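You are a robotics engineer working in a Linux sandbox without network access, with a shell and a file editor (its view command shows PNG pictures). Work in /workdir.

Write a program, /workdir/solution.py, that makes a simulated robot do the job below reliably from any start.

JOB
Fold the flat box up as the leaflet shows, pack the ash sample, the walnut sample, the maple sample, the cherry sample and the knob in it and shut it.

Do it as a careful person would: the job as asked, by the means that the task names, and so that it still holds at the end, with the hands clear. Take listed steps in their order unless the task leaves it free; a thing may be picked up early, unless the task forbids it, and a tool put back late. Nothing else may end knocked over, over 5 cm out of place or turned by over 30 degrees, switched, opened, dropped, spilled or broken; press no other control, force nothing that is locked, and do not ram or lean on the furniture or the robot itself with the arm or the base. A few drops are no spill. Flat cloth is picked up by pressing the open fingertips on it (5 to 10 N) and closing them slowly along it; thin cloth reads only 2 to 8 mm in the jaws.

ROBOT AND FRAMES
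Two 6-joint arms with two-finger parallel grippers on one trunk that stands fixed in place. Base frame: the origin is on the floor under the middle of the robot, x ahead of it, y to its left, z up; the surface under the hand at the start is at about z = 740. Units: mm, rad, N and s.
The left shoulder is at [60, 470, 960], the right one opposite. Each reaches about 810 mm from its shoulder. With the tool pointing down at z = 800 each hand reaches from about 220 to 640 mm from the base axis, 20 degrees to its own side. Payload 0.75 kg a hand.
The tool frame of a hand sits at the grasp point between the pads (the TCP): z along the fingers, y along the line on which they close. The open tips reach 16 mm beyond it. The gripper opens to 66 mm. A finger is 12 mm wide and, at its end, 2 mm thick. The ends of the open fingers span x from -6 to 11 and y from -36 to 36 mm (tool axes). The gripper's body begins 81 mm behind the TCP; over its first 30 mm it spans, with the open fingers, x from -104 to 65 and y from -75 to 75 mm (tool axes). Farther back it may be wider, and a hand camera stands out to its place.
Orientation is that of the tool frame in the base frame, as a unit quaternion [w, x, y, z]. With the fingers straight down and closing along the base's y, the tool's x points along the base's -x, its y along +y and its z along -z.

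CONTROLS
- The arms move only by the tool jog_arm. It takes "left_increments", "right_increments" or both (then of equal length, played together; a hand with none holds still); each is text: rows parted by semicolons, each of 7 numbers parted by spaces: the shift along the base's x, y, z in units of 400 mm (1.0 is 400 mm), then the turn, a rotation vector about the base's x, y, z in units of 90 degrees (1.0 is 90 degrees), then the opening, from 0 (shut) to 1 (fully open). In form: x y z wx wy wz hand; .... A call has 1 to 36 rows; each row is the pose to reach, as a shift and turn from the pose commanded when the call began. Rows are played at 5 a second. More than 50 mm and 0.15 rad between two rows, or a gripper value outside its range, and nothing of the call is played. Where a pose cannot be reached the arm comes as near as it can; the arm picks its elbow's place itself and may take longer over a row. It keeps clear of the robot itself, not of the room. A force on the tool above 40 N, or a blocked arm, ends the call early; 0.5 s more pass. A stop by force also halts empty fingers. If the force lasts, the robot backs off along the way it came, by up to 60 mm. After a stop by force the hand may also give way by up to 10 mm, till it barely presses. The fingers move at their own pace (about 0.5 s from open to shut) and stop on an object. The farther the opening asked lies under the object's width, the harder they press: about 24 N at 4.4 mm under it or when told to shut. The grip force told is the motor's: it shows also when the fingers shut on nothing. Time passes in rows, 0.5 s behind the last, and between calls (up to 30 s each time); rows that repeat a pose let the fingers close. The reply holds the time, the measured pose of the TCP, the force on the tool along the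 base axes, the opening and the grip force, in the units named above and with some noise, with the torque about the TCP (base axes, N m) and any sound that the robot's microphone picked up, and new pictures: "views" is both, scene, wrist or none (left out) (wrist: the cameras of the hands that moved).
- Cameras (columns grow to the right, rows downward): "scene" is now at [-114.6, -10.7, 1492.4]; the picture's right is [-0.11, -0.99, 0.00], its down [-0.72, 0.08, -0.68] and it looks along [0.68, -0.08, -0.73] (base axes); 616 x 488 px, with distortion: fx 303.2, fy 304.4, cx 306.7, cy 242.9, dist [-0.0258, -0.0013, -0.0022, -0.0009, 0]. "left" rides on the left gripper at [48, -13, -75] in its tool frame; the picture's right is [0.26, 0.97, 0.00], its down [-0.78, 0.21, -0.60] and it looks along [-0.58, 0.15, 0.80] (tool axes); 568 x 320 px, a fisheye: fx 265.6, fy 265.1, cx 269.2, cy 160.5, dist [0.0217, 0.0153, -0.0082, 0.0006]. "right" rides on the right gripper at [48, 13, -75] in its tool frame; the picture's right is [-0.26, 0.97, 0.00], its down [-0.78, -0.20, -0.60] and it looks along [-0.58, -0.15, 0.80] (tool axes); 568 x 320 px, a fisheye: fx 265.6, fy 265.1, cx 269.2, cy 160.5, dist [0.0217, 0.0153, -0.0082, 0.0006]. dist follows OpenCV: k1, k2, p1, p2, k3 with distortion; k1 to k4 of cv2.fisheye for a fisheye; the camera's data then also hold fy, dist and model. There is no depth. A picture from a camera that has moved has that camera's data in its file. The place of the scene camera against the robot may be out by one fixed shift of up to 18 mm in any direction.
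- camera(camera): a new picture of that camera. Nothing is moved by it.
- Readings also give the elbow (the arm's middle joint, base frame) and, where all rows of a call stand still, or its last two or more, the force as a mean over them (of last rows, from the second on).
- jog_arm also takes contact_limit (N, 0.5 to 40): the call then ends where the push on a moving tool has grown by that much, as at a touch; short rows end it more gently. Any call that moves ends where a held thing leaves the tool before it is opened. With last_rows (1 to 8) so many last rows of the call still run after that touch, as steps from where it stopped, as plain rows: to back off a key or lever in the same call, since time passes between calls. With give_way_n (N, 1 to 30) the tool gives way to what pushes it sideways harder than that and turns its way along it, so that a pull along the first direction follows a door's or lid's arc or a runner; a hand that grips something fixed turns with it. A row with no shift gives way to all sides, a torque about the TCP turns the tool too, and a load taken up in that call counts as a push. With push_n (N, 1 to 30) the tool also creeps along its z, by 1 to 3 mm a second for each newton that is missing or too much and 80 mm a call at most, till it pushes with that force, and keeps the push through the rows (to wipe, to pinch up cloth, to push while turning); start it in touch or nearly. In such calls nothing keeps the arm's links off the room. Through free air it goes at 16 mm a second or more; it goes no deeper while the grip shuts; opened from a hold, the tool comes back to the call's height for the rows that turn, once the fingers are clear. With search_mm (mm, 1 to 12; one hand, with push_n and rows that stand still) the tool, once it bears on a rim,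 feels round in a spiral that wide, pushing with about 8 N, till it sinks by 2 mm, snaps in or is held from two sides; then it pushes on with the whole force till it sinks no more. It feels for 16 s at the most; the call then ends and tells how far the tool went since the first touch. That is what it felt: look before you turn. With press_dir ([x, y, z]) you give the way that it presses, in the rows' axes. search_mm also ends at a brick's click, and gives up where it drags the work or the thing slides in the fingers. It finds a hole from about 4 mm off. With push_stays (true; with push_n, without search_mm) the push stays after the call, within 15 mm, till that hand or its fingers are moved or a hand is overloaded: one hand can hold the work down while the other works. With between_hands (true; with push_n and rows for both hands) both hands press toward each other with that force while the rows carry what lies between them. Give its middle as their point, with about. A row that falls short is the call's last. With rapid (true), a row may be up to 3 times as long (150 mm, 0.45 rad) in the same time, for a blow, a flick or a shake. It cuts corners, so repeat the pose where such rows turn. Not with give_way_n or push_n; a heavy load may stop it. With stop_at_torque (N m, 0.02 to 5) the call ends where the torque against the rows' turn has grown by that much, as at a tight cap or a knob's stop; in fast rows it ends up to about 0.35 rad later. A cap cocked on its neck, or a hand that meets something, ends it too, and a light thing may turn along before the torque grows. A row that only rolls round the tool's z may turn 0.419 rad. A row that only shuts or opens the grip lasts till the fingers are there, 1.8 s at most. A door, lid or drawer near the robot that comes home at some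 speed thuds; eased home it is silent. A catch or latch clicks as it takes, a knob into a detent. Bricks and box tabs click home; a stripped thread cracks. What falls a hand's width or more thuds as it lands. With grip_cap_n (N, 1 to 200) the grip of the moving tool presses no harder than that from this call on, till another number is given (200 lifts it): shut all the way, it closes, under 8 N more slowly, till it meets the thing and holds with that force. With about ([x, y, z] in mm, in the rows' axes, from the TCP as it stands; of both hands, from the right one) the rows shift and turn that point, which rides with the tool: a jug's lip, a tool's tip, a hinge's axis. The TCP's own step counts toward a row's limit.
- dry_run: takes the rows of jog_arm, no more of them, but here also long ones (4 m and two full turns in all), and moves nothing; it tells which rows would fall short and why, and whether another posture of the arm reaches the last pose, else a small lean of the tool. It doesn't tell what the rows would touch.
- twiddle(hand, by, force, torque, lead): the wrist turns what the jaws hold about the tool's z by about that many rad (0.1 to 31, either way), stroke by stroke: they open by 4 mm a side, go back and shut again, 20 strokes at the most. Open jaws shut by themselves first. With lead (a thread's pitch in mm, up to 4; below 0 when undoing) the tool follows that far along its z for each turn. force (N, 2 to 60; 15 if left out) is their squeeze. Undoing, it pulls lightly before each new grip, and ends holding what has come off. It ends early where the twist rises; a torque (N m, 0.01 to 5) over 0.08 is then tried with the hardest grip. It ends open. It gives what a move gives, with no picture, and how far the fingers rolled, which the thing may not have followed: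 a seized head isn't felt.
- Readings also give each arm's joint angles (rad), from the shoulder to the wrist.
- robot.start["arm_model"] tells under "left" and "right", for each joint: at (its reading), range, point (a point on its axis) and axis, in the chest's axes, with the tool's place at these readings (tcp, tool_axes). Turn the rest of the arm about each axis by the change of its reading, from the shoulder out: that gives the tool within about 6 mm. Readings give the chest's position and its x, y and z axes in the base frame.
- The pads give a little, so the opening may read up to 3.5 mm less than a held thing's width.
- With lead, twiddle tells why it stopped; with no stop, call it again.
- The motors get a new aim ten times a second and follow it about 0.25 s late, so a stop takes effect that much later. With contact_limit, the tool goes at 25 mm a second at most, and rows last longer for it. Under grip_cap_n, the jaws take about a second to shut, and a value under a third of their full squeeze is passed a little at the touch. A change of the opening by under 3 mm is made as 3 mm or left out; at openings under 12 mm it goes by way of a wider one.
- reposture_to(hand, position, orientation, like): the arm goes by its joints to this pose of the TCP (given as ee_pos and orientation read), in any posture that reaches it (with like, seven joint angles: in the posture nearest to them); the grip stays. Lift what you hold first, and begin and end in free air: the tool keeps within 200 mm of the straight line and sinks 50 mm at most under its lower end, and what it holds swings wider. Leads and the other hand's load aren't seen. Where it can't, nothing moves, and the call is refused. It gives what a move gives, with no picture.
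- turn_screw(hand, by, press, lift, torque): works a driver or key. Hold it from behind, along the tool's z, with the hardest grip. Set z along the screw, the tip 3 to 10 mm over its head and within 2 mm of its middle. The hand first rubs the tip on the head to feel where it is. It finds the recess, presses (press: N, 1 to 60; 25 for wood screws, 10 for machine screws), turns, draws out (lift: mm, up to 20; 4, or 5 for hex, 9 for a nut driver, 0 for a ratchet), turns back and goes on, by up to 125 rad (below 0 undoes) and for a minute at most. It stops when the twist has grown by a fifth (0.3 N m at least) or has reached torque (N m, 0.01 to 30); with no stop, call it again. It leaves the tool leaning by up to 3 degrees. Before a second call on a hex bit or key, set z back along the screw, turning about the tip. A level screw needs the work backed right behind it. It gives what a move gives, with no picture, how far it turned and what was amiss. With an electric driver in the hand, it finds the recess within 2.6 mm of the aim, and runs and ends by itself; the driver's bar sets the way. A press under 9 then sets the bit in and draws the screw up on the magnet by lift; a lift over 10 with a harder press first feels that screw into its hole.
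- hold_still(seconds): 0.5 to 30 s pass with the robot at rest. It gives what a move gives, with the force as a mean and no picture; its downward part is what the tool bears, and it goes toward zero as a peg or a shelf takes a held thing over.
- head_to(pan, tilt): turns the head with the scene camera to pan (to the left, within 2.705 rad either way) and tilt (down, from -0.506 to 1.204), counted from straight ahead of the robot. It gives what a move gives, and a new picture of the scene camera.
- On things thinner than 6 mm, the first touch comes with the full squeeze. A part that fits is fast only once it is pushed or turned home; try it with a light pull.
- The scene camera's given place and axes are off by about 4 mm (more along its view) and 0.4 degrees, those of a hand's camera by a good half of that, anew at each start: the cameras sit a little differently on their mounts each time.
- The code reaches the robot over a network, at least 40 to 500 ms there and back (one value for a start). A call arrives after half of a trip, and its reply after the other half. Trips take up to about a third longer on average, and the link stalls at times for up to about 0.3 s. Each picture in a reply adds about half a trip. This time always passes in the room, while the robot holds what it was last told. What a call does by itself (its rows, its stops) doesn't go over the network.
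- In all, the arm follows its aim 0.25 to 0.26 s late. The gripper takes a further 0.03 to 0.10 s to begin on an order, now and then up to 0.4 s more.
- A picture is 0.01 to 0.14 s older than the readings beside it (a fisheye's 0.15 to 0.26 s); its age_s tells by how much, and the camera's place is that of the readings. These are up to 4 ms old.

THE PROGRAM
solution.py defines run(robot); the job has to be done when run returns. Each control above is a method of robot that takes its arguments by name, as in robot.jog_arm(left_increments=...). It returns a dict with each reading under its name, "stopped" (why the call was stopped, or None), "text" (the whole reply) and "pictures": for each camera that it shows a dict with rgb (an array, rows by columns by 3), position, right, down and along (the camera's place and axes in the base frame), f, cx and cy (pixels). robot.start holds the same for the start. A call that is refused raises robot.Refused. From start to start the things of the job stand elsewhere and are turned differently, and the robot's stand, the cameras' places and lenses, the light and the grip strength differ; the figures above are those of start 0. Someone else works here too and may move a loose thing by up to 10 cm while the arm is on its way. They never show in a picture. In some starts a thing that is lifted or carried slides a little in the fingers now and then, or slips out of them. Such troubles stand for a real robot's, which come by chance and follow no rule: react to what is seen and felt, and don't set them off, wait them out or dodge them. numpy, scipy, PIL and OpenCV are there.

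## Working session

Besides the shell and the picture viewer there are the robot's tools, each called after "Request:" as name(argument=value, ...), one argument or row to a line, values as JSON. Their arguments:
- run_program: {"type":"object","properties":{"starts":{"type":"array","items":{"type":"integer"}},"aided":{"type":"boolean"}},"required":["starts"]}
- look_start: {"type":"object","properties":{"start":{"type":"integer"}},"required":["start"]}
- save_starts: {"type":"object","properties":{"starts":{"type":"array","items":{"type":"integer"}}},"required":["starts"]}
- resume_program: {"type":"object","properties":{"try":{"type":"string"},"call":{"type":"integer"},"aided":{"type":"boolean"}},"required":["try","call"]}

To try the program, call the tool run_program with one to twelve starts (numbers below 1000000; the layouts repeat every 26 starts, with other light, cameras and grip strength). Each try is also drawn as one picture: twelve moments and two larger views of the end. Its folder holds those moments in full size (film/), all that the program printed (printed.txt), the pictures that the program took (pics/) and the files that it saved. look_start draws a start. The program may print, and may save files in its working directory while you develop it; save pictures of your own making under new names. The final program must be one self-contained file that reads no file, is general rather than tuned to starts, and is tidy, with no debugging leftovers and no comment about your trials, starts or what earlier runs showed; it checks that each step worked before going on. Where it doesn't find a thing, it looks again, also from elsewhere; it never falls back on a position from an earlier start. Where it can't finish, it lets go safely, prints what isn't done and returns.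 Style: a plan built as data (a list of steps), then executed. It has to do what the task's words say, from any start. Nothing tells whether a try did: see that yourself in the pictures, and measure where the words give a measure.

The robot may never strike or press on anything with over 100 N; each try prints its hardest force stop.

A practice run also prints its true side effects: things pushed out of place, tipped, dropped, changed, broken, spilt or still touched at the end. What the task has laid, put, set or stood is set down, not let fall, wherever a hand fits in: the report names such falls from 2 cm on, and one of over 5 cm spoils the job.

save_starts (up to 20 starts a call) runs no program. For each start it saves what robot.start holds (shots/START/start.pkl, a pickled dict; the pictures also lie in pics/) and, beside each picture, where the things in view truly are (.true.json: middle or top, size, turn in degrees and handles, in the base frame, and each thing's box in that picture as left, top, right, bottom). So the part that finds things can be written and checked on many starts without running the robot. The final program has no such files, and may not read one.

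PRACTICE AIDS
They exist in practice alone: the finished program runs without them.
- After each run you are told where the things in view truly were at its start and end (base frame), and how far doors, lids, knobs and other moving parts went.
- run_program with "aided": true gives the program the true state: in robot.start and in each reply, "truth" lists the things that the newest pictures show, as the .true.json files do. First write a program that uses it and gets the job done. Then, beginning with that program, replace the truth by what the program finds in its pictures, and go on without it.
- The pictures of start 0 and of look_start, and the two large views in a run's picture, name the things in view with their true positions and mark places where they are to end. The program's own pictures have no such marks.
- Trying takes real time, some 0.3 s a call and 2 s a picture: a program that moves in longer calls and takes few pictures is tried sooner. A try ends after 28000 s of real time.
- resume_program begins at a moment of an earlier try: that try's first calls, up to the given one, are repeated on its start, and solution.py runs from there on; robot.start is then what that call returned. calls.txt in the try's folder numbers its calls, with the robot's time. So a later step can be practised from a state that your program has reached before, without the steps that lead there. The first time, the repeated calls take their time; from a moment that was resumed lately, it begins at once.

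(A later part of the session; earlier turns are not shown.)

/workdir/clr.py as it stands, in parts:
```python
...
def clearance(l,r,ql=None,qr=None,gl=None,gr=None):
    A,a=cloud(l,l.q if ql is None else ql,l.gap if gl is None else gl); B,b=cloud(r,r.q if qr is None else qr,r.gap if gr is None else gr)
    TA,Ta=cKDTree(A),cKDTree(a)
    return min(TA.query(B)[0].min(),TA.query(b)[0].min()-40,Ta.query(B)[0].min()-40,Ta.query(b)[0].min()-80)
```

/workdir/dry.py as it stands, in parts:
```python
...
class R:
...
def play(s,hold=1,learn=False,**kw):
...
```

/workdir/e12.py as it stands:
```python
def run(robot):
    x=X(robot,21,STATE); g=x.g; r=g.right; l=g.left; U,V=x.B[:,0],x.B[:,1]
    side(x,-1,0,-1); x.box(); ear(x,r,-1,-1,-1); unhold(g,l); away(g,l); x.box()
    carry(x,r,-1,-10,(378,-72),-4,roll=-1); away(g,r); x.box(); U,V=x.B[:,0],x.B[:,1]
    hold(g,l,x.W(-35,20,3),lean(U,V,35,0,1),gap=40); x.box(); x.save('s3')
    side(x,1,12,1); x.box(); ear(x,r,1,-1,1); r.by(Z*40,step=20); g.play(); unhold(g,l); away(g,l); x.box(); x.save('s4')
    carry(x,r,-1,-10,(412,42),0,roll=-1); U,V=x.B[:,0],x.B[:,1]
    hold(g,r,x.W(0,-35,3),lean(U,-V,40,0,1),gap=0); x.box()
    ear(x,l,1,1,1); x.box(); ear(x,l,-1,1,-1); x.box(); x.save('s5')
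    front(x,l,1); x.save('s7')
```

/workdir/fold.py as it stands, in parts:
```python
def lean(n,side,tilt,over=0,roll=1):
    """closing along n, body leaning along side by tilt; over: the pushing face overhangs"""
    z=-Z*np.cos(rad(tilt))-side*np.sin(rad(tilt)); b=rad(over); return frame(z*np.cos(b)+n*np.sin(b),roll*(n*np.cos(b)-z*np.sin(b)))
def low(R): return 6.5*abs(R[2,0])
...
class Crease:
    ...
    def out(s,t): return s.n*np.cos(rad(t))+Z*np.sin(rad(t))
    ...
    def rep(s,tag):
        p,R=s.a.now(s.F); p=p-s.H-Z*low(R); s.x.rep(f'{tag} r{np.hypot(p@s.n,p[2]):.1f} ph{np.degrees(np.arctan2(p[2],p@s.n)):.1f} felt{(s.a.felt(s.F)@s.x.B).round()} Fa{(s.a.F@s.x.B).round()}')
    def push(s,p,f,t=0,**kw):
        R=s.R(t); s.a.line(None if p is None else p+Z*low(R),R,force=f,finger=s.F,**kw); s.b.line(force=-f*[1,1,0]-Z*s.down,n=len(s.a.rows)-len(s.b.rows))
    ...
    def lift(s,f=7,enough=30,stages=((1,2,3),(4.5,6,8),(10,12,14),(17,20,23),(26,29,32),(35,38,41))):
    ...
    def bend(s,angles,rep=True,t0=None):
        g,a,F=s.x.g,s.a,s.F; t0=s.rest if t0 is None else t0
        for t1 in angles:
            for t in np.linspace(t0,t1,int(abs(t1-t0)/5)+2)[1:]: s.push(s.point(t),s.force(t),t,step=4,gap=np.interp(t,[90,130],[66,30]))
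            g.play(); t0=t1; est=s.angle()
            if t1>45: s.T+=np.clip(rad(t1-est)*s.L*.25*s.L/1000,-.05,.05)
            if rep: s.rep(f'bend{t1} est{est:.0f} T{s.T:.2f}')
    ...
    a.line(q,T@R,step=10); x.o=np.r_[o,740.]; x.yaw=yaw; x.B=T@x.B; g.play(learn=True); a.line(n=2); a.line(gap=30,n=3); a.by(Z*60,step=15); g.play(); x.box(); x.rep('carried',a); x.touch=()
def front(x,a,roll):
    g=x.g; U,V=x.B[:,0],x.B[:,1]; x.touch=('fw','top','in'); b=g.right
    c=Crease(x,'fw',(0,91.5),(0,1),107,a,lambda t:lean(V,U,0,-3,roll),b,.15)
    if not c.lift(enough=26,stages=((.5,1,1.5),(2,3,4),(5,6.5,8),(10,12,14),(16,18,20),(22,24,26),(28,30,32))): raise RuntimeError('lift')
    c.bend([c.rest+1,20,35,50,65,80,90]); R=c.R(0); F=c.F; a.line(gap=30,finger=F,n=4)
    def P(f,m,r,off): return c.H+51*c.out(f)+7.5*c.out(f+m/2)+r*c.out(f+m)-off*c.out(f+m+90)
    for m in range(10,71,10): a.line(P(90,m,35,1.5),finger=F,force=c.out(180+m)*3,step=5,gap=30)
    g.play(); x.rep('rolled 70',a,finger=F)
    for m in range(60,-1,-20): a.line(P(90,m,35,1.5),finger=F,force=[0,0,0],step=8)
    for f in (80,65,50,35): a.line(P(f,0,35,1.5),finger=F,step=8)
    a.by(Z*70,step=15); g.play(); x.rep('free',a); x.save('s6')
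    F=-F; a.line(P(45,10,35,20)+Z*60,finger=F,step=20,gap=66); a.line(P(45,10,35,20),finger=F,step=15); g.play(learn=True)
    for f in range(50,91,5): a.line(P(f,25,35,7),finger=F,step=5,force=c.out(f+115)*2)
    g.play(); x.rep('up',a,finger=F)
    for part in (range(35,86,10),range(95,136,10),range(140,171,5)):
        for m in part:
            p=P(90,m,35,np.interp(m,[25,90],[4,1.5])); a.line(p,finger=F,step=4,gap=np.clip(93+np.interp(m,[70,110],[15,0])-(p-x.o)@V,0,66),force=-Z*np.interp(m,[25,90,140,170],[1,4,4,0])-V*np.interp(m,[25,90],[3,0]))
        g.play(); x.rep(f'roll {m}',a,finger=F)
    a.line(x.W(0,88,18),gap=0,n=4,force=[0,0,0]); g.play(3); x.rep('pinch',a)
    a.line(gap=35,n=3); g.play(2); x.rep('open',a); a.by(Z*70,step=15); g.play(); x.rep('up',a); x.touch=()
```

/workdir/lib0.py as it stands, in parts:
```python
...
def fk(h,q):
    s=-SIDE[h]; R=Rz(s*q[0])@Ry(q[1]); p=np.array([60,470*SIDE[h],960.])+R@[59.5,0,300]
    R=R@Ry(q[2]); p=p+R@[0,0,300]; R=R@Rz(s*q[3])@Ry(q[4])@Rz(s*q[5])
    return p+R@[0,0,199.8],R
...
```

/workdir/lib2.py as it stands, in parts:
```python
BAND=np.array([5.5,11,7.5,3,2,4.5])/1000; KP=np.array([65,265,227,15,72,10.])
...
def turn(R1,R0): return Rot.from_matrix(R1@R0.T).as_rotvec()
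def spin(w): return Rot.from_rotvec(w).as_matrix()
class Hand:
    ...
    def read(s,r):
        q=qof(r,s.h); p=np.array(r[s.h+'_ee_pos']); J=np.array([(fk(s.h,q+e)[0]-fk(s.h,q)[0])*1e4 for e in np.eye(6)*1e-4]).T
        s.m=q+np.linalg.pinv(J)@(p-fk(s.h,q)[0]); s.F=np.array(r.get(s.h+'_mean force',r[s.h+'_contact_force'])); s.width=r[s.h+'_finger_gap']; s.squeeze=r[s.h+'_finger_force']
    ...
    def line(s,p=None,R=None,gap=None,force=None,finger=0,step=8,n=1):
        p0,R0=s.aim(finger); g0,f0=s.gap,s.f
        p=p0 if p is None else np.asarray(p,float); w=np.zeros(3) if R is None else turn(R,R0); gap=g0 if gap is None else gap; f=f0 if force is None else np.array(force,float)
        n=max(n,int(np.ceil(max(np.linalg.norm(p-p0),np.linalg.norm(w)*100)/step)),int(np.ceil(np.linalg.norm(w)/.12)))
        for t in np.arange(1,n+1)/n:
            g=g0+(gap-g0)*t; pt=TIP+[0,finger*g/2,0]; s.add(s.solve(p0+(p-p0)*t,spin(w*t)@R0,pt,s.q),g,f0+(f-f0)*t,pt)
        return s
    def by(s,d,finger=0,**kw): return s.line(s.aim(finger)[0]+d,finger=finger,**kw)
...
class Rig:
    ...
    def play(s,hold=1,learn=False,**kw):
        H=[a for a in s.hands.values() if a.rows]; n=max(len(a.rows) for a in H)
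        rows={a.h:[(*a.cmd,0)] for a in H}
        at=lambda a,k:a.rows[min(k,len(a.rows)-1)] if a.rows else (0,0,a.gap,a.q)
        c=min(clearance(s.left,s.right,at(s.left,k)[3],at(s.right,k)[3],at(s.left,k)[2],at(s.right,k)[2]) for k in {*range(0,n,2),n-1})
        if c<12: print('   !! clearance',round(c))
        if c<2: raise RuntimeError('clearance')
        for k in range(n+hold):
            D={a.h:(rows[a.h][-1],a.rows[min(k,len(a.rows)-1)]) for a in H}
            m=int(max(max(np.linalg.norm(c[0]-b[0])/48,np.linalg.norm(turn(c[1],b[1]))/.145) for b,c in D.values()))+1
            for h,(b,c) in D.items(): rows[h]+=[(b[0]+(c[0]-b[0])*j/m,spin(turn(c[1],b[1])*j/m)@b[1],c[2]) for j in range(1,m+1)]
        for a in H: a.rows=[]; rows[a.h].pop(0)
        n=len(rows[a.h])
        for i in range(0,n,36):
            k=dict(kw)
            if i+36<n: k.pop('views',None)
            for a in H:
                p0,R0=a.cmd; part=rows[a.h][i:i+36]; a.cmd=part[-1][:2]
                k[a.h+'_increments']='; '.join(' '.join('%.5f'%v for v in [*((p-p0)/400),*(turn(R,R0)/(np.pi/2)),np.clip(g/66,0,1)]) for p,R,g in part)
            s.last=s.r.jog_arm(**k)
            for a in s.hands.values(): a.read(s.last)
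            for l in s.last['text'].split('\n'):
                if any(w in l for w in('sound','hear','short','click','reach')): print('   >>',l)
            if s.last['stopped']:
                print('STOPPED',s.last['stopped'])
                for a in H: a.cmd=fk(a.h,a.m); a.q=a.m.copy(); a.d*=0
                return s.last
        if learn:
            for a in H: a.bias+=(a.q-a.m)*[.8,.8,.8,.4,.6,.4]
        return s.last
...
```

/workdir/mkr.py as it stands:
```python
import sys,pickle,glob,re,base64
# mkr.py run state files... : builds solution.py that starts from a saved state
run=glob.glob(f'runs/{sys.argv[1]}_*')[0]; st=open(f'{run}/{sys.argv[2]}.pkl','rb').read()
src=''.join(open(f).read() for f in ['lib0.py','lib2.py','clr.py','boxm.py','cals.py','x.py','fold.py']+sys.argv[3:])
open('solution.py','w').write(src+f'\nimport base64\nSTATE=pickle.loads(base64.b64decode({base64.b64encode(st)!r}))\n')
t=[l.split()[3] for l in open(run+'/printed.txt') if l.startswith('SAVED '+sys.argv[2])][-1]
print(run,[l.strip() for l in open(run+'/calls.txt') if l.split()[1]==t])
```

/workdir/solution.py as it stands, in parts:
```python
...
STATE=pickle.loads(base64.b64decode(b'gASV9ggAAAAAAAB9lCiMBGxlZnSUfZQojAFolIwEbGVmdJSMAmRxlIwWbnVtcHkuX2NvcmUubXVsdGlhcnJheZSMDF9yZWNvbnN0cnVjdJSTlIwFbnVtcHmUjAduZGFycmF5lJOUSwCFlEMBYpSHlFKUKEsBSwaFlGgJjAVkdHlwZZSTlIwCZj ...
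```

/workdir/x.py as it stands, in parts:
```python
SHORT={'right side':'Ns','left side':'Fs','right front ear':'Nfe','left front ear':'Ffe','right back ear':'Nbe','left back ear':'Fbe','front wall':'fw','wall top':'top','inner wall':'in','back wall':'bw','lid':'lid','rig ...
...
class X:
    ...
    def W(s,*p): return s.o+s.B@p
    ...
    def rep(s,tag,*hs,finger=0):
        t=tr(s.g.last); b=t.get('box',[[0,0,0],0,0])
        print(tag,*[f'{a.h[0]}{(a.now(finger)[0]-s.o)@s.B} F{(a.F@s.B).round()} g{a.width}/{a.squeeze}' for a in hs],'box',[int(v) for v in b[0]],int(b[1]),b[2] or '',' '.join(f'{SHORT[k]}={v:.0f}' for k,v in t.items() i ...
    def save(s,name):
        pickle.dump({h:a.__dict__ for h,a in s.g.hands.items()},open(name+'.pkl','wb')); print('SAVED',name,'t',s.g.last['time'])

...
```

Request:
resume_program(
  try="runs/024_start21",
  call=74,
  aided=true,
)

```text
start 21: the program crashed; ended at 460 s after 132 calls; force stops 0; side effects: sample box is still touched; picture: runs/029_start21/film.png
truly, at the start (base frame, mm): flat box middle [431.0, -215.0, 741.0], turned -179.0 degrees; ash sample middle [331.0, 35.0, 749.0], turned -56.0 degrees; flat box inside top [432.0, -216.0, 743.0], turned -179.0 degrees; walnut sample middle [426.0, 51.0, 749.0], turned -94.0 degrees; maple sample middle [598.0, 55.0, 749.0], turned -74.0 degrees; cherry sample middle [415.0, 126.0, 749.0], turned -91.0 degrees; knob middle [515.0, 127.0, 754.0], turned -86.0 degrees; flat box right front ear middle [313.0, -98.0, 741.0], turned to -0.0 degrees (shut 90.0, open 0.0); flat box front wall middle [430.0, -97.0, 741.0], turned to -0.0 degrees (shut 90.0, open 0.0); flat box wall top middle [430.0, -68.0, 741.0], turned to -0.0 degrees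 (shut 90.0, open 0.0); flat box right side middle [314.0, -216.0, 741.0], turned to 0.0 degrees (shut 90.0, open 0.0); flat box inner wall middle [429.0, -40.0, 741.0], turned to -0.0 degrees (shut 90.0, open 0.0); flat box left front ear middle [547.0, -96.0, 741.0], turned to -0.0 degrees (shut 90.0, open 0.0); flat box right back ear middle [316.0, -333.0, 741.0], turned to 0.0 degrees (shut 90.0, open 0.0); flat box left side middle [549.0, -213.0, 741.0], turned to 0.0 degrees (shut 90.0, open 0.0); flat box back wall middle [433.0, -332.0, 741.0], turned to -0.0 degrees (shut 90.0, open 0.0)
truly, at the end (base frame, mm): flat box middle [413.0, 37.0, 741.0], turned 179.0 degrees; ash sample middle [472.0, 310.0, 749.0], turned -180.0 degrees; flat box inside top [413.0, 35.0, 743.0], turned 179.0 degrees; walnut sample middle [541.0, 305.0, 749.0], turned 179.0 degrees; cherry sample middle [333.0, 308.0, 749.0], turned 179.0 degrees; knob middle [404.0, 305.0, 754.0], turned -139.0 degrees; flat box inner wall middle [415.0, 210.0, 749.0], turned to -0.2 degrees (shut 90.0, open 0.0); flat box wall top middle [414.0, 183.0, 743.0], turned to 14.2 degrees (shut 90.0, open 0.0); flat box front wall middle [414.0, 154.0, 742.0], turned to 0.1 degrees (shut 90.0, open 0.0); flat box back wall middle [411.0, -81.0, 741.0], turned to 0.0 degrees (shut 90.0, open 0.0); flat box left back ear middle [476.0, -52.0, 768.0], turned to 90.9 degrees (shut 90.0, open 0.0); flat box right back ear middle [348.0, -49.0, 768.0], turned to 92.7 degrees (shut 90.0, open 0.0); flat box left side middle [505.0, 36.0, 767.0], turned to 87.6 degrees (shut 90.0, open 0.0); flat box left front ear middle [477.0, 122.0, 768.0], turned to 93.6 degrees (shut 90.0, open 0.0); flat box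 right side middle [320.0, 38.0, 767.0], turned to 87.7 degrees (shut 90.0, open 0.0); flat box right front ear middle [350.0, 124.0, 768.0], turned to 92.3 degrees (shut 90.0, open 0.0)
truly, parts that move: flat box right front ear turns from 90 (shut) to 0 (open) degrees: -0 at the start, -66.1 to 170.3 on the way, 92.3 at the end; flat box front wall turns from 90 (shut) to 0 (open) degrees: -0 at the start, -0 to 4.6 on the way, 0.1 at the end; flat box wall top turns from 90 (shut) to 0 (open) degrees: -0 at the start, -0 to 37.1 on the way, 14.2 at the end; flat box right side turns from 90 (shut) to 0 (open) degrees: 0 at the start, 0 to 157.3 on the way, 87.7 at the end; flat box inner wall turns from 90 (shut) to 0 (open) degrees: -0 at the start, -0.2 to 14.7 on the way, -0.2 at the end; flat box left front ear turns from 90 (shut) to 0 (open) degrees: -0 at the start, -74.8 to 170.9 on the way, 93.6 at the end; flat box right back ear turns from 90 (shut) to 0 (open) degrees: 0 at the start, -66 to 170.7 on the way, 92.7 at the end; flat box left side turns from 90 (shut) to 0 (open) degrees: 0 at the start, 0 to 160 on the way, 87.6 at the end
-54, 741] -178  Nbe=93 Ns=84 Nfe=-32
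carried r[-94.4  -7.8  90.1] F[ 0.  1. -2.] g29.8/0.0 box [378, -73, 742] 176  Ns=89 Nbe=93 Nfe=-31
SAVED s3 t 275.7
edge r50.4 ph-2.1 felt[-10.  -1.  -3.] Fa[17. -0. -0.] box [378, -73, 741] 176  Ns=89 Nfe=-31 Nbe=93
back r58.0 ph0.8 felt[ 1.  0. -1.] Fa[-5. -4.  2.] box [378, -73, 741] 176  Fs=10 Ns=89 Nfe=-31 Nbe=93
pressed 3 est162 r41.3 ph160.3 felt[ -7.  -1. -13.] Fa[12.  6. 11.] box [378, -73, 741] 176  Fs=160 Ns=89 Fbe=-75 Ffe=-75 Nfe=-31 Nbe=93
free r42.8 ph60.3 felt[ 0. -0. -0.] Fa[-4. -4.  1.] box [378, -73, 741] 176  Fs=91 Ns=89 Nfe=-31 Fbe=-37 Nbe=93 Ffe=-37
Fbe 170 r[ 87.2 -43.7  32. ] F[-4. -4.  2.] g12.4/0.6 box [378, -73, 741] 175  Fbe=170 Fs=90 Ns=89 Nfe=-31 Nbe=93
Fbe free r[ 77.  -78.   89.1] F[ 0.  0. -2.] g63.6/0.0 box [378, -73, 741] 175  Ns=89 Fbe=91 Fs=91 Nfe=-31 Nbe=93
SAVED s4 t 362.6
carried r[-95.4  -8.1  84.9] F[-1.  0. -3.] g29.6/0.0 box [413, 39, 742] 179  Ns=90 Nbe=93 Nfe=-31 Fbe=91 Fs=91
Ffe 170 l[87.9 45.3 30. ] F[-5.  5.  2.] g12.6/0.5 box [411, 37, 741] 180  Ffe=171 Fs=85 Fbe=91 Nbe=93 Ns=90
Ffe free l[78.4 78.9 86. ] F[-1. -0. -2.] g61.2/0.0 box [411, 37, 741] 180  Fbe=91 Ffe=94 Nbe=93 Fs=88 Ns=90
Nfe 170 l[-88.2  48.4  29.5] F[ 2. -2. -1.] g10.2/0.7 box [413, 37, 741] 179  Nfe=170 Ns=91 Fbe=91 Nbe=93 Fs=88 Ffe=94
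Nfe free l[-82.3  83.5  91.3] F[-0. -1. -2.] g63.2/0.0 box [413, 37, 741] 179  Fbe=91 Nbe=93 Nfe=92 Fs=88 Ns=88 Ffe=94
SAVED s5 t 436.7
edge r105.2 ph-0.6 felt[  1. -10.  -5.] Fa[-2. 20.  8.] box [413, 37, 741] 179  Fbe=91 Nbe=93 Ffe=94 Fs=88 Nfe=92 Ns=88
slipped r96.1 ph28.6 felt[-1. -3. -1.] Fa[2. 6. 1.] box [413, 37, 741] 179  in=15 top=37 fw=2 Fbe=91 Nbe=93 Ffe=94 Nfe=92 Fs=88 Ns=88
back r110.5 ph-0.0 felt[-1.  2.  2.] Fa[ 1. -1.  2.] box [413, 37, 741] 179  top=14 Fbe=91 Nbe=93 Fs=88 Ffe=94 Ns=88 Nfe=92
Traceback (most recent call last):
  File "solution.py", line 416, in run
    front(x,l,1); x.save('s7')
    ~~~~~^^^^^^^
  File "solution.py", line 390, in front
    if not c.lift(enough=26,stages=((.5,1,1.5),(2,3,4),(5,6.5,8),(10,12,14),(16,18,20),(22,24,26),(28,30,32))): raise RuntimeError('lift')
                                                                                                                ^^^^^^^^^^^^^^^^^^^^^^^^^^
RuntimeError: lift
```

```bash
cd /workdir
python3 - <<'E'
s=open('fold.py').read()
i=s.index('def front(')
s=s[:i]+'''def front(x,a,roll):
    g=x.g; U,V=x.B[:,0],x.B[:,1]; x.touch=('fw','top','in'); b=g.right
    c=Crease(x,'top',(0,144.5),(0,1),54,a,lambda t:lean(V,U,0,-3,roll),b,.15)
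    if not c.lift(enough=36): raise RuntimeError('lift')
    c.bend([c.rest+1,30,45,55]); R=c.R(0); F=c.F; H=x.W(0,91.5,1.5)
    def P(f,m,r,off): return H+51*c.out(f)+7.5*c.out(f+m/2)+r*c.out(f+m)-off*c.out(f+m+90)
    for part in ((5,10,15,20,25,30),(35,40,45,50,55,60),(65,70,75,80,85,90)):
        for f in part:
            m=np.interp(f,[0,50],[55,35]); p=P(f,m,35,1.5) if f+m>=90 else P(f,m,48.5,1.5)-13.5*Z
            c.push(p,-V*np.interp(f,[0,45],[4,2]),step=5,gap=np.interp(f,[45,80],[66,30]))
        g.play(); x.rep(f'front {f}',a,finger=F)
    for m in range(40,81,10): c.push(P(90,m,35,1.5),c.out(180+m)*3,step=5)
    g.play(); x.rep('rolled 80',a,finger=F)
    for m in range(70,19,-10): c.push(P(90,m,35,1.5),0*Z,step=8)
    for f in (80,65,50,35): c.push(P(f,20,35,1.5),0*Z,step=8)
    a.by(Z*70,step=15); g.play(); x.rep('free',a); x.save('s6')
    F=-F; a.line(P(45,20,35,20)+Z*60,finger=F,step=20,gap=66); a.line(P(45,20,35,20),finger=F,step=15); g.play(learn=True)
    for f in range(50,91,5): a.line(P(f,35,35,6),finger=F,step=5,force=-V*2)
    g.play(); x.rep('up',a,finger=F)
    for part in (range(45,86,10),range(95,136,10),range(140,171,5)):
        for m in part:
            p=P(90,m,35,np.interp(m,[25,90],[4,1.5])); a.line(p,finger=F,step=4,gap=np.clip(93+np.interp(m,[70,110],[15,0])-(p-x.o)@V,0,66),force=-Z*np.interp(m,[25,90,140,170],[1,4,4,0])-V*np.interp(m,[25,90],[3,0]))
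        g.play(); x.rep(f'roll {m}',a,finger=F)
    a.line(x.W(0,88,18),gap=0,n=4,force=[0,0,0]); g.play(3); x.rep('pinch',a)
    a.line(gap=35,n=3); g.play(2); x.rep('open',a); a.by(Z*70,step=15); g.play(); x.rep('up',a); x.touch=()
'''
open('fold.py','w').write(s)
s=open('x.py').read()
s=s.replace("for k,v in t.items() if k in SHORT and abs(v)>.9))","for k,v in t.items() if k in SHORT and abs(v-s.told.get(k,0))>1.5)); s.told.update({k:v for k,v in t.items() if k in SHORT and abs(v-s.told.get(k,0))>1.5})").replace("s.A={};","s.A={}; s.told={};")
open('x.py','w').write(s)
E
cat > e13.py <<'E'
def run(robot):
    x=X(robot,21,STATE); g=x.g; r=g.right; l=g.left; U,V=x.B[:,0],x.B[:,1]
    front(x,l,1); x.save('s7')
E
python3 mkr.py 029 s5 e13.py; python3 dry.py 413,37 Ns=88,Fs=88,Nfe=92,Ffe=92,Nbe=92,Fbe=92
```

```text
runs/029_start21 ['193 436.7 s jog_arm']
dry ok
```

Request:
resume_program(
  try="runs/029_start21",
  call=193,
  aided=true,
)

```text
start 21: the program ran to its end; ended at 506 s after 30 calls; force stops 0; side effects: sample box is still touched; picture: runs/030_start21/film.png
truly, at the start (base frame, mm): flat box middle [431.0, -215.0, 741.0], turned -179.0 degrees; ash sample middle [331.0, 35.0, 749.0], turned -56.0 degrees; flat box inside top [432.0, -216.0, 743.0], turned -179.0 degrees; walnut sample middle [426.0, 51.0, 749.0], turned -94.0 degrees; maple sample middle [598.0, 55.0, 749.0], turned -74.0 degrees; cherry sample middle [415.0, 126.0, 749.0], turned -91.0 degrees; knob middle [515.0, 127.0, 754.0], turned -86.0 degrees; flat box right front ear middle [313.0, -98.0, 741.0], turned to -0.0 degrees (shut 90.0, open 0.0); flat box front wall middle [430.0, -97.0, 741.0], turned to -0.0 degrees (shut 90.0, open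 0.0); flat box wall top middle [430.0, -68.0, 741.0], turned to -0.0 degrees (shut 90.0, open 0.0); flat box right side middle [314.0, -216.0, 741.0], turned to 0.0 degrees (shut 90.0, open 0.0); flat box inner wall middle [429.0, -40.0, 741.0], turned to -0.0 degrees (shut 90.0, open 0.0); flat box left front ear middle [547.0, -96.0, 741.0], turned to -0.0 degrees (shut 90.0, open 0.0); flat box right back ear middle [316.0, -333.0, 741.0], turned to 0.0 degrees (shut 90.0, open 0.0); flat box left side middle [549.0, -213.0, 741.0], turned to 0.0 degrees (shut 90.0, open 0.0); flat box back wall middle [433.0, -332.0, 741.0], turned to -0.0 degrees (shut 90.0, open 0.0)
truly, at the end (base frame, mm): flat box middle [413.0, 36.0, 741.0], turned 179.0 degrees; ash sample middle [472.0, 310.0, 749.0], turned -180.0 degrees; flat box inside top [413.0, 34.0, 743.0], turned 179.0 degrees; walnut sample middle [541.0, 305.0, 749.0], turned 179.0 degrees; maple sample middle [607.0, 306.0, 749.0], turned 179.0 degrees; cherry sample middle [333.0, 308.0, 749.0], turned 179.0 degrees; knob middle [404.0, 305.0, 754.0], turned -139.0 degrees; flat box inner wall middle [414.0, 138.0, 804.0], turned to 35.4 degrees (shut 90.0, open 0.0); flat box wall top middle [414.0, 159.0, 785.0], turned to 53.4 degrees (shut 90.0, open 0.0); flat box back wall middle [411.0, -81.0, 741.0], turned to 0.0 degrees (shut 90.0, open 0.0); flat box left back ear middle [475.0, -53.0, 767.0], turned to 90.9 degrees (shut 90.0, open 0.0); flat box right back ear middle [349.0, -50.0, 767.0], turned to 92.7 degrees (shut 90.0, open 0.0); flat box front wall middle [414.0, 144.0, 762.0], turned to 51.3 degrees (shut 90.0, open 0.0); flat box left front ear middle [476.0, 124.0, 767.0], turned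 to 89.3 degrees (shut 90.0, open 0.0); flat box right front ear middle [352.0, 125.0, 767.0], turned to 89.1 degrees (shut 90.0, open 0.0); flat box left side middle [504.0, 35.0, 767.0], turned to 90.1 degrees (shut 90.0, open 0.0)
truly, parts that move: flat box right front ear turns from 90 (shut) to 0 (open) degrees: -0 at the start, -66.1 to 170.3 on the way, 89.1 at the end; flat box front wall turns from 90 (shut) to 0 (open) degrees: -0 at the start, -0 to 90.6 on the way, 51.3 at the end; flat box wall top turns from 90 (shut) to 0 (open) degrees: -0 at the start, -0 to 96.3 on the way, 53.4 at the end; flat box right side turns from 90 (shut) to 0 (open) degrees: 0 at the start, 0 to 157.3 on the way, 90 at the end; flat box inner wall turns from 90 (shut) to 0 (open) degrees: -0 at the start, -0 to 68.2 on the way, 35.4 at the end; flat box left front ear turns from 90 (shut) to 0 (open) degrees: -0 at the start, -74.8 to 170.9 on the way, 89.3 at the end; flat box right back ear turns from 90 (shut) to 0 (open) degrees: 0 at the start, -66 to 170.7 on the way, 92.7 at the end; flat box left side turns from 90 (shut) to 0 (open) degrees: 0 at the start, 0 to 160 on the way, 90.1 at the end
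edge r52.2 ph-1.3 felt[  2. -10.  -5.] Fa[-5. 22. 10.] box [413, 37, 741] 179  Fbe=91 Nbe=93 Ffe=94 Fs=88 Nfe=92 Ns=88
back r56.9 ph0.6 felt[-1.  2.  2.] Fa[ 0. -1.  2.] box [413, 37, 741] 179  in=7 top=4
bend18.18729146114853 est21 T0.15 r51.9 ph-1.2 felt[ 1. -7. -1.] Fa[-5. 17.  5.] box [413, 36, 741] 179  
bend30 est26 T0.15 r50.7 ph7.8 felt[ 1. -8.  2.] Fa[-2. 16.  1.] box [413, 36, 741] 179  in=12 top=7
bend45 est37 T0.15 r48.3 ph23.5 felt[ 2. -9. -2.] Fa[-4. 17.  4.] box [413, 36, 741] 179  in=20 top=14
bend55 est69 T0.10 r36.2 ph55.1 felt[ 0. -2. -3.] Fa[0. 5. 1.] box [413, 36, 741] 179  in=37 top=22 fw=7
front 30 l[ -7.1 146.3  61.6] F[ 0.  2. -4.] g66.0/0.0 box [413, 36, 741] 179  in=27 top=17 fw=33
front 60 l[ -4.9 108.6  86.7] F[-4.  5. -1.] g50.6/0.9 box [413, 36, 741] 179  in=24 top=14 fw=63
front 90 l[-5.3 64.4 89.4] F[-5.  6.  1.] g30.2/0.9 box [413, 36, 741] 179  fw=91
rolled 80 l[-5.1 47.1 65. ] F[-4.  5.  5.] g30.0/0.8 box [413, 36, 741] 179  in=37 top=44
free l[ -1.7 141.  133.7] F[-0.  1. -2.] g29.8/0.0 box [413, 36, 741] 179  in=18 top=19 fw=49
SAVED s6 t 482.9
up l[-4.3 69.8 93.2] F[-3.  4.  1.] g65.8/0.0 box [413, 36, 741] 179  in=19 top=23 fw=85
roll 85 l[-3.6 48.3 61.6] F[-4.  2.  4.] g49.8/0.8 box [413, 36, 741] 179  in=37 top=49 fw=90
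roll 135 l[-2.9 57.7 29.5] F[ 1. -3.  4.] g34.4/0.7 box [413, 36, 741] 179  top=96 Ffe=91 Nfe=90 Fs=90 Ns=90
roll 170 l[-1.9 71.6 23.3] F[-0.  0. 11.] g19.6/15.9 box [413, 36, 741] 179  in=63
pinch l[-1.9 81.4 22.8] F[ 2. -4.  3.] g18.6/29.2 box [413, 36, 741] 179  in=68 top=93
open l[-1.6 81.8 22.8] F[ 1. -3.  1.] g35.2/0.5 box [413, 36, 741] 179  fw=88 in=59 top=91 Ffe=90
up l[-1.  89.5 85.8] F[ 1. -1. -3.] g35.2/0.1 box [413, 36, 741] 179  in=35 top=53 fw=51
SAVED s7 t 505.9
```

```bash
cd /workdir
python3 - <<'E'
s=open('fold.py').read()
i=s.index("    F=-F; a.line(P(45,20,35,20)+Z*60")
s=s[:i]+'''def tuck(x,a,roll):
    g=x.g; U,V=x.B[:,0],x.B[:,1]; x.touch=('fw','top','in'); R=lean(V,U,0,-3,roll); F=-int(np.sign(R[:,1]@V)); H=x.W(0,91.5,1.5); out=lambda t:V*np.cos(rad(t))+Z*np.sin(rad(t))
    def P(f,m,r,off): return H+51*out(f)+7.5*out(f+m*.57)+r*out(f+m)-off*out(f+m+90)
    a.line(P(45,20,35,20)+Z*60,R,finger=F,step=20,gap=66); a.line(P(45,20,35,20),finger=F,step=15); g.play(learn=True)
    for f in range(50,91,5): a.line(P(f,35,35,6),finger=F,step=5,force=-V*2)
    for part in (range(45,106,10),range(110,136,5),range(140,156,5)):
        for m in part:
            p=P(90,m,np.interp(m,[100,150],[35,44]),np.interp(m,[25,90],[4,1.5])); a.line(p,finger=F,step=4,gap=np.clip(93+np.interp(m,[70,110],[15,0])-(p-x.o)@V,0,66),force=-Z*np.interp(m,[25,90,130,150],[1,4,3,0])-V*np.interp(m,[25,90],[3,0]))
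        g.play(); x.rep(f'roll {m}',a,finger=F)
    for gap in (26,21,16,0):
        a.line(x.W(0,93-max(gap,10.5)/2,9),gap=gap,n=2,force=[0,0,0]); g.play(2); x.rep(f'pinch {gap}',a)
    a.line(gap=35,n=3); g.play(2); x.rep('open',a); a.by(Z*70,step=15); g.play(); x.rep('up',a); x.touch=()
'''
open('fold.py','w').write(s)
E
cat > e13.py <<'E'
def run(robot):
    x=X(robot,21,STATE); g=x.g; r=g.right; l=g.left; U,V=x.B[:,0],x.B[:,1]
    tuck(x,l,1); x.save('s7')
E
python3 mkr.py 030 s6 e13.py; python3 dry.py 413,37 Ns=88,Fs=88,Nfe=92,Ffe=92,Nbe=92,Fbe=92
```

```text
runs/030_start21 ['215 482.9 s jog_arm']
dry ok
```

Request:
resume_program(
  try="runs/030_start21",
  call=215,
  aided=true,
)

```text
start 21: the program ran to its end; ended at 511 s after 12 calls; force stops 0; side effects: none; picture: runs/031_start21/film.png
truly, at the start (base frame, mm): flat box middle [431.0, -215.0, 741.0], turned -179.0 degrees; ash sample middle [331.0, 35.0, 749.0], turned -56.0 degrees; flat box inside top [432.0, -216.0, 743.0], turned -179.0 degrees; walnut sample middle [426.0, 51.0, 749.0], turned -94.0 degrees; maple sample middle [598.0, 55.0, 749.0], turned -74.0 degrees; cherry sample middle [415.0, 126.0, 749.0], turned -91.0 degrees; knob middle [515.0, 127.0, 754.0], turned -86.0 degrees; flat box right front ear middle [313.0, -98.0, 741.0], turned to -0.0 degrees (shut 90.0, open 0.0); flat box front wall middle [430.0, -97.0, 741.0], turned to -0.0 degrees (shut 90.0, open 0.0); flat box wall top middle [430.0, -68.0, 741.0], turned to -0.0 degrees (shut 90.0, open 0.0); flat box right side middle [314.0, -216.0, 741.0], turned to 0.0 degrees (shut 90.0, open 0.0); flat box inner wall middle [429.0, -40.0, 741.0], turned to -0.0 degrees (shut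 90.0, open 0.0); flat box left front ear middle [547.0, -96.0, 741.0], turned to -0.0 degrees (shut 90.0, open 0.0); flat box right back ear middle [316.0, -333.0, 741.0], turned to 0.0 degrees (shut 90.0, open 0.0); flat box left side middle [549.0, -213.0, 741.0], turned to 0.0 degrees (shut 90.0, open 0.0); flat box back wall middle [433.0, -332.0, 741.0], turned to -0.0 degrees (shut 90.0, open 0.0)
truly, at the end (base frame, mm): flat box middle [414.0, 42.0, 742.0], turned 179.0 degrees; ash sample middle [472.0, 310.0, 749.0], turned -180.0 degrees; flat box inside top [414.0, 41.0, 743.0], turned 179.0 degrees; walnut sample middle [541.0, 305.0, 749.0], turned 179.0 degrees; maple sample middle [607.0, 306.0, 749.0], turned 179.0 degrees; cherry sample middle [333.0, 308.0, 749.0], turned 179.0 degrees; knob middle [404.0, 305.0, 754.0], turned -139.0 degrees; flat box inner wall middle [417.0, 141.0, 800.0], turned to 45.2 degrees (shut 90.0, open 0.0); flat box back wall middle [411.0, -75.0, 742.0], turned to -0.1 degrees (shut 90.0, open 0.0); flat box wall top middle [417.0, 164.0, 785.0], turned to 55.8 degrees (shut 90.0, open 0.0); flat box left back ear middle [475.0, -47.0, 767.0], turned to 90.8 degrees (shut 90.0, open 0.0); flat box right back ear middle [349.0, -43.0, 767.0], turned to 92.5 degrees (shut 90.0, open 0.0); flat box front wall middle [417.0, 150.0, 762.0], turned to 52.0 degrees (shut 90.0, open 0.0); flat box left front ear middle [478.0, 129.0, 767.0], turned to 89.4 degrees (shut 90.0, open 0.0); flat box left side middle [505.0, 40.0, 767.0], turned to 90.4 degrees (shut 90.0, open 0.0); flat box right front ear middle [354.0, 132.0, 767.0], turned to 89.3 degrees (shut 90.0, open 0.0)
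truly, parts that move: flat box right front ear turns from 90 (shut) to 0 (open) degrees: -0 at the start, -0 to 92.7 on the way, 89.3 at the end; flat box front wall turns from 90 (shut) to 0 (open) degrees: -0 at the start, -0 to 90.6 on the way, 52 at the end; flat box wall top turns from 90 (shut) to 0 (open) degrees: -0 at the start, -0 to 97.7 on the way, 55.8 at the end; flat box right side turns from 90 (shut) to 0 (open) degrees: 0 at the start, 0 to 87.7 on the way, 87.7 at the end; flat box inner wall turns from 90 (shut) to 0 (open) degrees: -0 at the start, -0 to 88.9 on the way, 45.2 at the end; flat box left front ear turns from 90 (shut) to 0 (open) degrees: -0 at the start, -0 to 93.6 on the way, 89.4 at the end; flat box right back ear turns from 90 (shut) to 0 (open) degrees: 0 at the start, 0 to 92.7 on the way, 92.5 at the end; flat box left side turns from 90 (shut) to 0 (open) degrees: 0 at the start, 0 to 90.4 on the way, 90.4 at the end
roll 105 l[-3.3 47.7 46.3] F[-4.  3.  4.] g46.0/0.2 box [413, 36, 741] 179  top=69 in=37 fw=90 Ffe=94 Nfe=92 Fbe=91 Nbe=93 Fs=88
roll 135 l[-1.8 52.6 26.2] F[ 0. -1.  5.] g39.2/0.9 box [413, 36, 741] 179  top=95 Fs=90
STOPPED stopped in row 9 (left hand): the held thing left the tool; the commanded pose is now the measured one
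roll 155 l[ 0.3 63.2 14.6] F[0. 0. 3.] g28.6/2.2 box [413, 36, 741] 179  in=55 top=98 Ffe=92
pinch 26 l[ 1.5 78.5 12.9] F[ 1. -1.  3.] g25.6/3.3 box [413, 36, 741] 179  in=60
pinch 21 l[ 2.2 79.4 13.1] F[ 3. -4. -3.] g23.2/12.5 box [414, 35, 742] 179  in=63 Ffe=90 Nfe=90
pinch 16 l[ 2.6 81.1 15.2] F[ 3. -3. -3.] g19.8/18.0 box [414, 36, 743] 179 1 in=79 top=86
pinch 0 l[ 2.4 82.3 15.8] F[ 4. -4. -3.] g17.0/23.6 box [414, 36, 743] 179 1 in=89 top=79
open l[ 4.8 82.3 19.7] F[ 3. -4. -1.] g34.8/0.2 box [415, 41, 742] 178  in=67 fw=87
up l[ 7.1 86.2 86.4] F[-0. -1. -2.] g34.8/0.1 box [414, 42, 742] 179  in=45 top=56 fw=52
SAVED s7 t 510.4
```

```bash
cd /workdir && python3 - <<'E'
s=open('lib2.py').read()
s=s.replace("print('STOPPED',s.last['stopped'])","print('STOPPED',s.last['stopped']); print(s.last['text'][:900]); print('BEFORE',before)")
s=s.replace("            s.last=s.r.jog_arm(**k)","            before=[(a.h,fk(a.h,a.m)[0],a.F,a.cmd[0]) for a in s.hands.values()]; s.last=s.r.jog_arm(**k)")
s=s.replace("a.d*=0\n                return s.last","a.d*=0\n                raise SystemExit")
open('/tmp/lib2_dbg.py','w').write(s)
E
cp lib2.py /tmp/lib2_keep.py; cp /tmp/lib2_dbg.py lib2.py; python3 mkr.py 030 s6 e13.py; cp /tmp/lib2_keep.py lib2.py
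```

```text
runs/030_start21 ['215 482.9 s jog_arm']
```

Request:
resume_program(
  try="runs/030_start21",
  call=215,
  aided=true,
)

```text
start 21: the program ran to its end; ended at 500 s after 6 calls; force stops 0; side effects: sample box is still touched; sample box front is still touched; sample box inner is still touched; picture: runs/032_start21/film.png
truly, at the start (base frame, mm): flat box middle [431.0, -215.0, 741.0], turned -179.0 degrees; ash sample middle [331.0, 35.0, 749.0], turned -56.0 degrees; flat box inside top [432.0, -216.0, 743.0], turned -179.0 degrees; walnut sample middle [426.0, 51.0, 749.0], turned -94.0 degrees; maple sample middle [598.0, 55.0, 749.0], turned -74.0 degrees; cherry sample middle [415.0, 126.0, 749.0], turned -91.0 degrees; knob middle [515.0, 127.0, 754.0], turned -86.0 degrees; flat box right front ear middle [313.0, -98.0, 741.0], turned to -0.0 degrees (shut 90.0, open 0.0); flat box front wall middle [430.0, -97.0, 741.0], turned to -0.0 degrees (shut 90.0, open 0.0); flat box wall top middle [430.0, -68.0, 741.0], turned to -0.0 degrees (shut 90.0, open 0.0); flat box right side middle [314.0, -216.0, 741.0], turned to 0.0 degrees (shut 90.0, open 0.0); flat box inner wall middle [429.0, -40.0, 741.0], turned to -0.0 degrees (shut 90.0, open 0.0); flat box left front ear middle [547.0, -96.0, 741.0], turned to -0.0 degrees (shut 90.0, open 0.0); flat box right back ear middle [316.0, -333.0, 741.0], turned to 0.0 degrees (shut 90.0, open 0.0); flat box left side middle [549.0, -213.0, 741.0], turned to 0.0 degrees (shut 90.0, open 0.0); flat box back wall middle [433.0, -332.0, 741.0], turned to -0.0 degrees (shut 90.0, open 0.0)
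truly, at the end (base frame, mm): flat box middle [413.0, 36.0, 741.0], turned 179.0 degrees; ash sample middle [472.0, 310.0, 749.0], turned -180.0 degrees; flat box inside top [413.0, 34.0, 743.0], turned 179.0 degrees; walnut sample middle [541.0, 305.0, 749.0], turned 179.0 degrees; maple sample middle [607.0, 306.0, 749.0], turned 179.0 degrees; cherry sample middle [333.0, 308.0, 749.0], turned 179.0 degrees; knob middle [404.0, 305.0, 754.0], turned -139.0 degrees; flat box inner wall middle [414.0, 109.0, 769.0], turned to 55.1 degrees (shut 90.0, open 0.0); flat box front wall middle [414.0, 127.0, 767.0], turned to 90.4 degrees (shut 90.0, open 0.0); flat box wall top middle [414.0, 124.0, 792.0], turned to 97.7 degrees (shut 90.0, open 0.0); flat box back wall middle [411.0, -81.0, 742.0], turned to 0.0 degrees (shut 90.0, open 0.0); flat box left back ear middle [474.0, -52.0, 767.0], turned to 90.9 degrees (shut 90.0, open 0.0); flat box right back ear middle [349.0, -50.0, 767.0], turned to 92.7 degrees (shut 90.0, open 0.0); flat box left side middle [504.0, 35.0, 767.0], turned to 90.4 degrees (shut 90.0, open 0.0); flat box right side middle [321.0, 37.0, 767.0], turned to 90.4 degrees (shut 90.0, open 0.0); flat box lid middle [410.0, -193.0, 742.0], turned to -0.0 degrees (shut 90.0, open 0.0)
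truly, parts that move: flat box right front ear turns from 90 (shut) to 0 (open) degrees: -0 at the start, -0 to 92.7 on the way, 91.7 at the end; flat box front wall turns from 90 (shut) to 0 (open) degrees: -0 at the start, -0 to 90.6 on the way, 90.4 at the end; flat box wall top turns from 90 (shut) to 0 (open) degrees: -0 at the start, -0 to 97.7 on the way, 97.7 at the end; flat box right side turns from 90 (shut) to 0 (open) degrees: 0 at the start, 0 to 90.4 on the way, 90.4 at the end; flat box inner wall turns from 90 (shut) to 0 (open) degrees: -0 at the start, -0 to 55.1 on the way, 55.1 at the end; flat box left front ear turns from 90 (shut) to 0 (open) degrees: -0 at the start, -0 to 93.6 on the way, 91.8 at the end; flat box right back ear turns from 90 (shut) to 0 (open) degrees: 0 at the start, 0 to 92.7 on the way, 92.7 at the end; flat box left side turns from 90 (shut) to 0 (open) degrees: 0 at the start, 0 to 90.4 on the way, 90.4 at the end
roll 105 l[-3.3 47.7 46.3] F[-4.  3.  4.] g46.0/0.2 box [413, 36, 741] 179  top=69 in=37 fw=90 Ffe=94 Nfe=92 Fbe=91 Nbe=93 Fs=88
roll 135 l[-1.8 52.6 26.2] F[ 0. -1.  5.] g39.2/0.9 box [413, 36, 741] 179  top=95 Fs=90
STOPPED stopped in row 9 (left hand): the held thing left the tool; the commanded pose is now the measured one
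time: 499.6
left_ee_pos: [418.8, 116.3, 769.6]
left_orientation: [-0.003, -0.018, 0.999, -0.033]
left_contact_force: [0.2, 0.2, 2.8]
left_ft_torque: [-0.06, -0.03, -0.03]
left_finger_gap: 28.6
left_finger_force: 2.2
left_joint angles: [0.757, 0.75, 0.0, 1.422, 0.065, 0.927, 0.756]
left_elbow: [240.0, 299.8, 1138.9]
right_ee_pos: [407.4, -6.8, 752.0]
right_orientation: [-0.208, 0.619, 0.722, 0.227]
right_contact_force: [-0.7, -1.6, 4.6]
right_ft_torque: [0.06, -0.05, -0.02]
right_finger_gap: 0.0
right_finger_force: 24.2
right_joint angles: [0.778, 0.862, 0.0, 1.422, 0.885, 0.59, 1.506]
right_elbow: [249.9, -283.0, 1109.8]
left joints allow a turn about the tool's z of: [3.665, -2.269]
chest position: [-0.1, -0.1, 959.9]
chest axes: [[1.0, 0.0, 0.0001], [0.0, 1.0, 0.0001], [-0.0001, -0.0001, 1.0]]
head pan, tilt: [0.094, 0.866]
stopped in row 9 (left hand): the held thing left the tool; th
BEFORE [('left', array([416.7, 110.9, 781. ]), array([ 0.3, -1.1,  5.2]), array([421.7, 117.3, 772. ])), ('right', array([407.6,  -7. , 752.1]), array([-1.3,  2.1, 22.2]), array([399.5, -24.8, 721.6]))]
```

```bash
cd /workdir
python3 - <<'E'
s=open('lib2.py').read()
i=s.index("        H=[a for a in s.hands.values() if a.rows]"); j=s.index("        if learn:")
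s=s[:i]+'''        H=[a for a in s.hands.values() if a.rows]; n=max(len(a.rows) for a in H); moved=list(H)
        at=lambda a,k:a.rows[min(k,len(a.rows)-1)] if a.rows else (*a.cmd,a.gap,a.q)
        c=min(clearance(s.left,s.right,at(s.left,k)[3],at(s.right,k)[3],at(s.left,k)[2],at(s.right,k)[2]) for k in {*range(0,n,2),n-1})
        if c<12: print('   !! clearance',round(c))
        if c<2: raise RuntimeError('clearance')
        todo=[{a.h:at(a,k)[:3] for a in s.hands.values()} for k in range(n+hold)]
        for a in H: a.rows=[]
        while todo:
            rows=[]; prev={a.h:(*a.cmd,0) for a in s.hands.values()}
            for r in todo:
                m=int(max(max(np.linalg.norm(r[h][0]-prev[h][0])/48,np.linalg.norm(turn(r[h][1],prev[h][1]))/.145) for h in r))+1
                rows+=[{h:(prev[h][0]+(r[h][0]-prev[h][0])*j/m,spin(turn(r[h][1],prev[h][1])*j/m)@prev[h][1],r[h][2]) for h in r} for j in range(1,m+1)]; prev=r
            part,todo=rows[:36],rows[36:]; k=dict(kw)
            if todo: k.pop('views',None)
            for a in H:
                p0,R0=a.cmd; a.cmd=part[-1][a.h][:2]
                k[a.h+'_increments']='; '.join(' '.join('%.5f'%v for v in [*((p-p0)/400),*(turn(R,R0)/(np.pi/2)),np.clip(g/66,0,1)]) for p,R,g in (r[a.h] for r in part))
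            s.last=s.r.jog_arm(**k)
            for a in s.hands.values(): a.read(s.last)
            for l in s.last['text'].split('\\n'):
                if any(w in l for w in('sound','hear','short','click','reach')): print('   >>',l)
            why=s.last['stopped']
            if why:
                print('STOPPED',why[:70]); H=list(s.hands.values())
                for a in H: a.cmd=fk(a.h,a.m+(np.minimum(a.bias+BAND,0)*[0,1,1,0,0,0] if a.f[2]>-8 else 0))
                if 'held thing' not in why: raise RuntimeError(why)
                todo=[part[max(0,min(len(part),int(why.split('row ')[1].split()[0]))-2)]]*2+part[int(why.split('row ')[1].split()[0])-1:]+todo
        H=moved
'''+s[j:]
open('lib2.py','w').write(s)
s=open('fold.py').read()
s=s.replace("a.line(x.W(0,93-max(gap,10.5)/2,9),gap=gap,n=2,force=[0,0,0]); g.play(2)","a.line(x.W(0,93-max(gap,10.5)/2,6),gap=gap,n=2,force=[0,0,0]); g.play(3)").replace("[100,150],[35,44]","[100,150],[35,45]")
open('fold.py','w').write(s)
E
python3 mkr.py 030 s6 e13.py
```

```text
runs/030_start21 ['215 482.9 s jog_arm']
```

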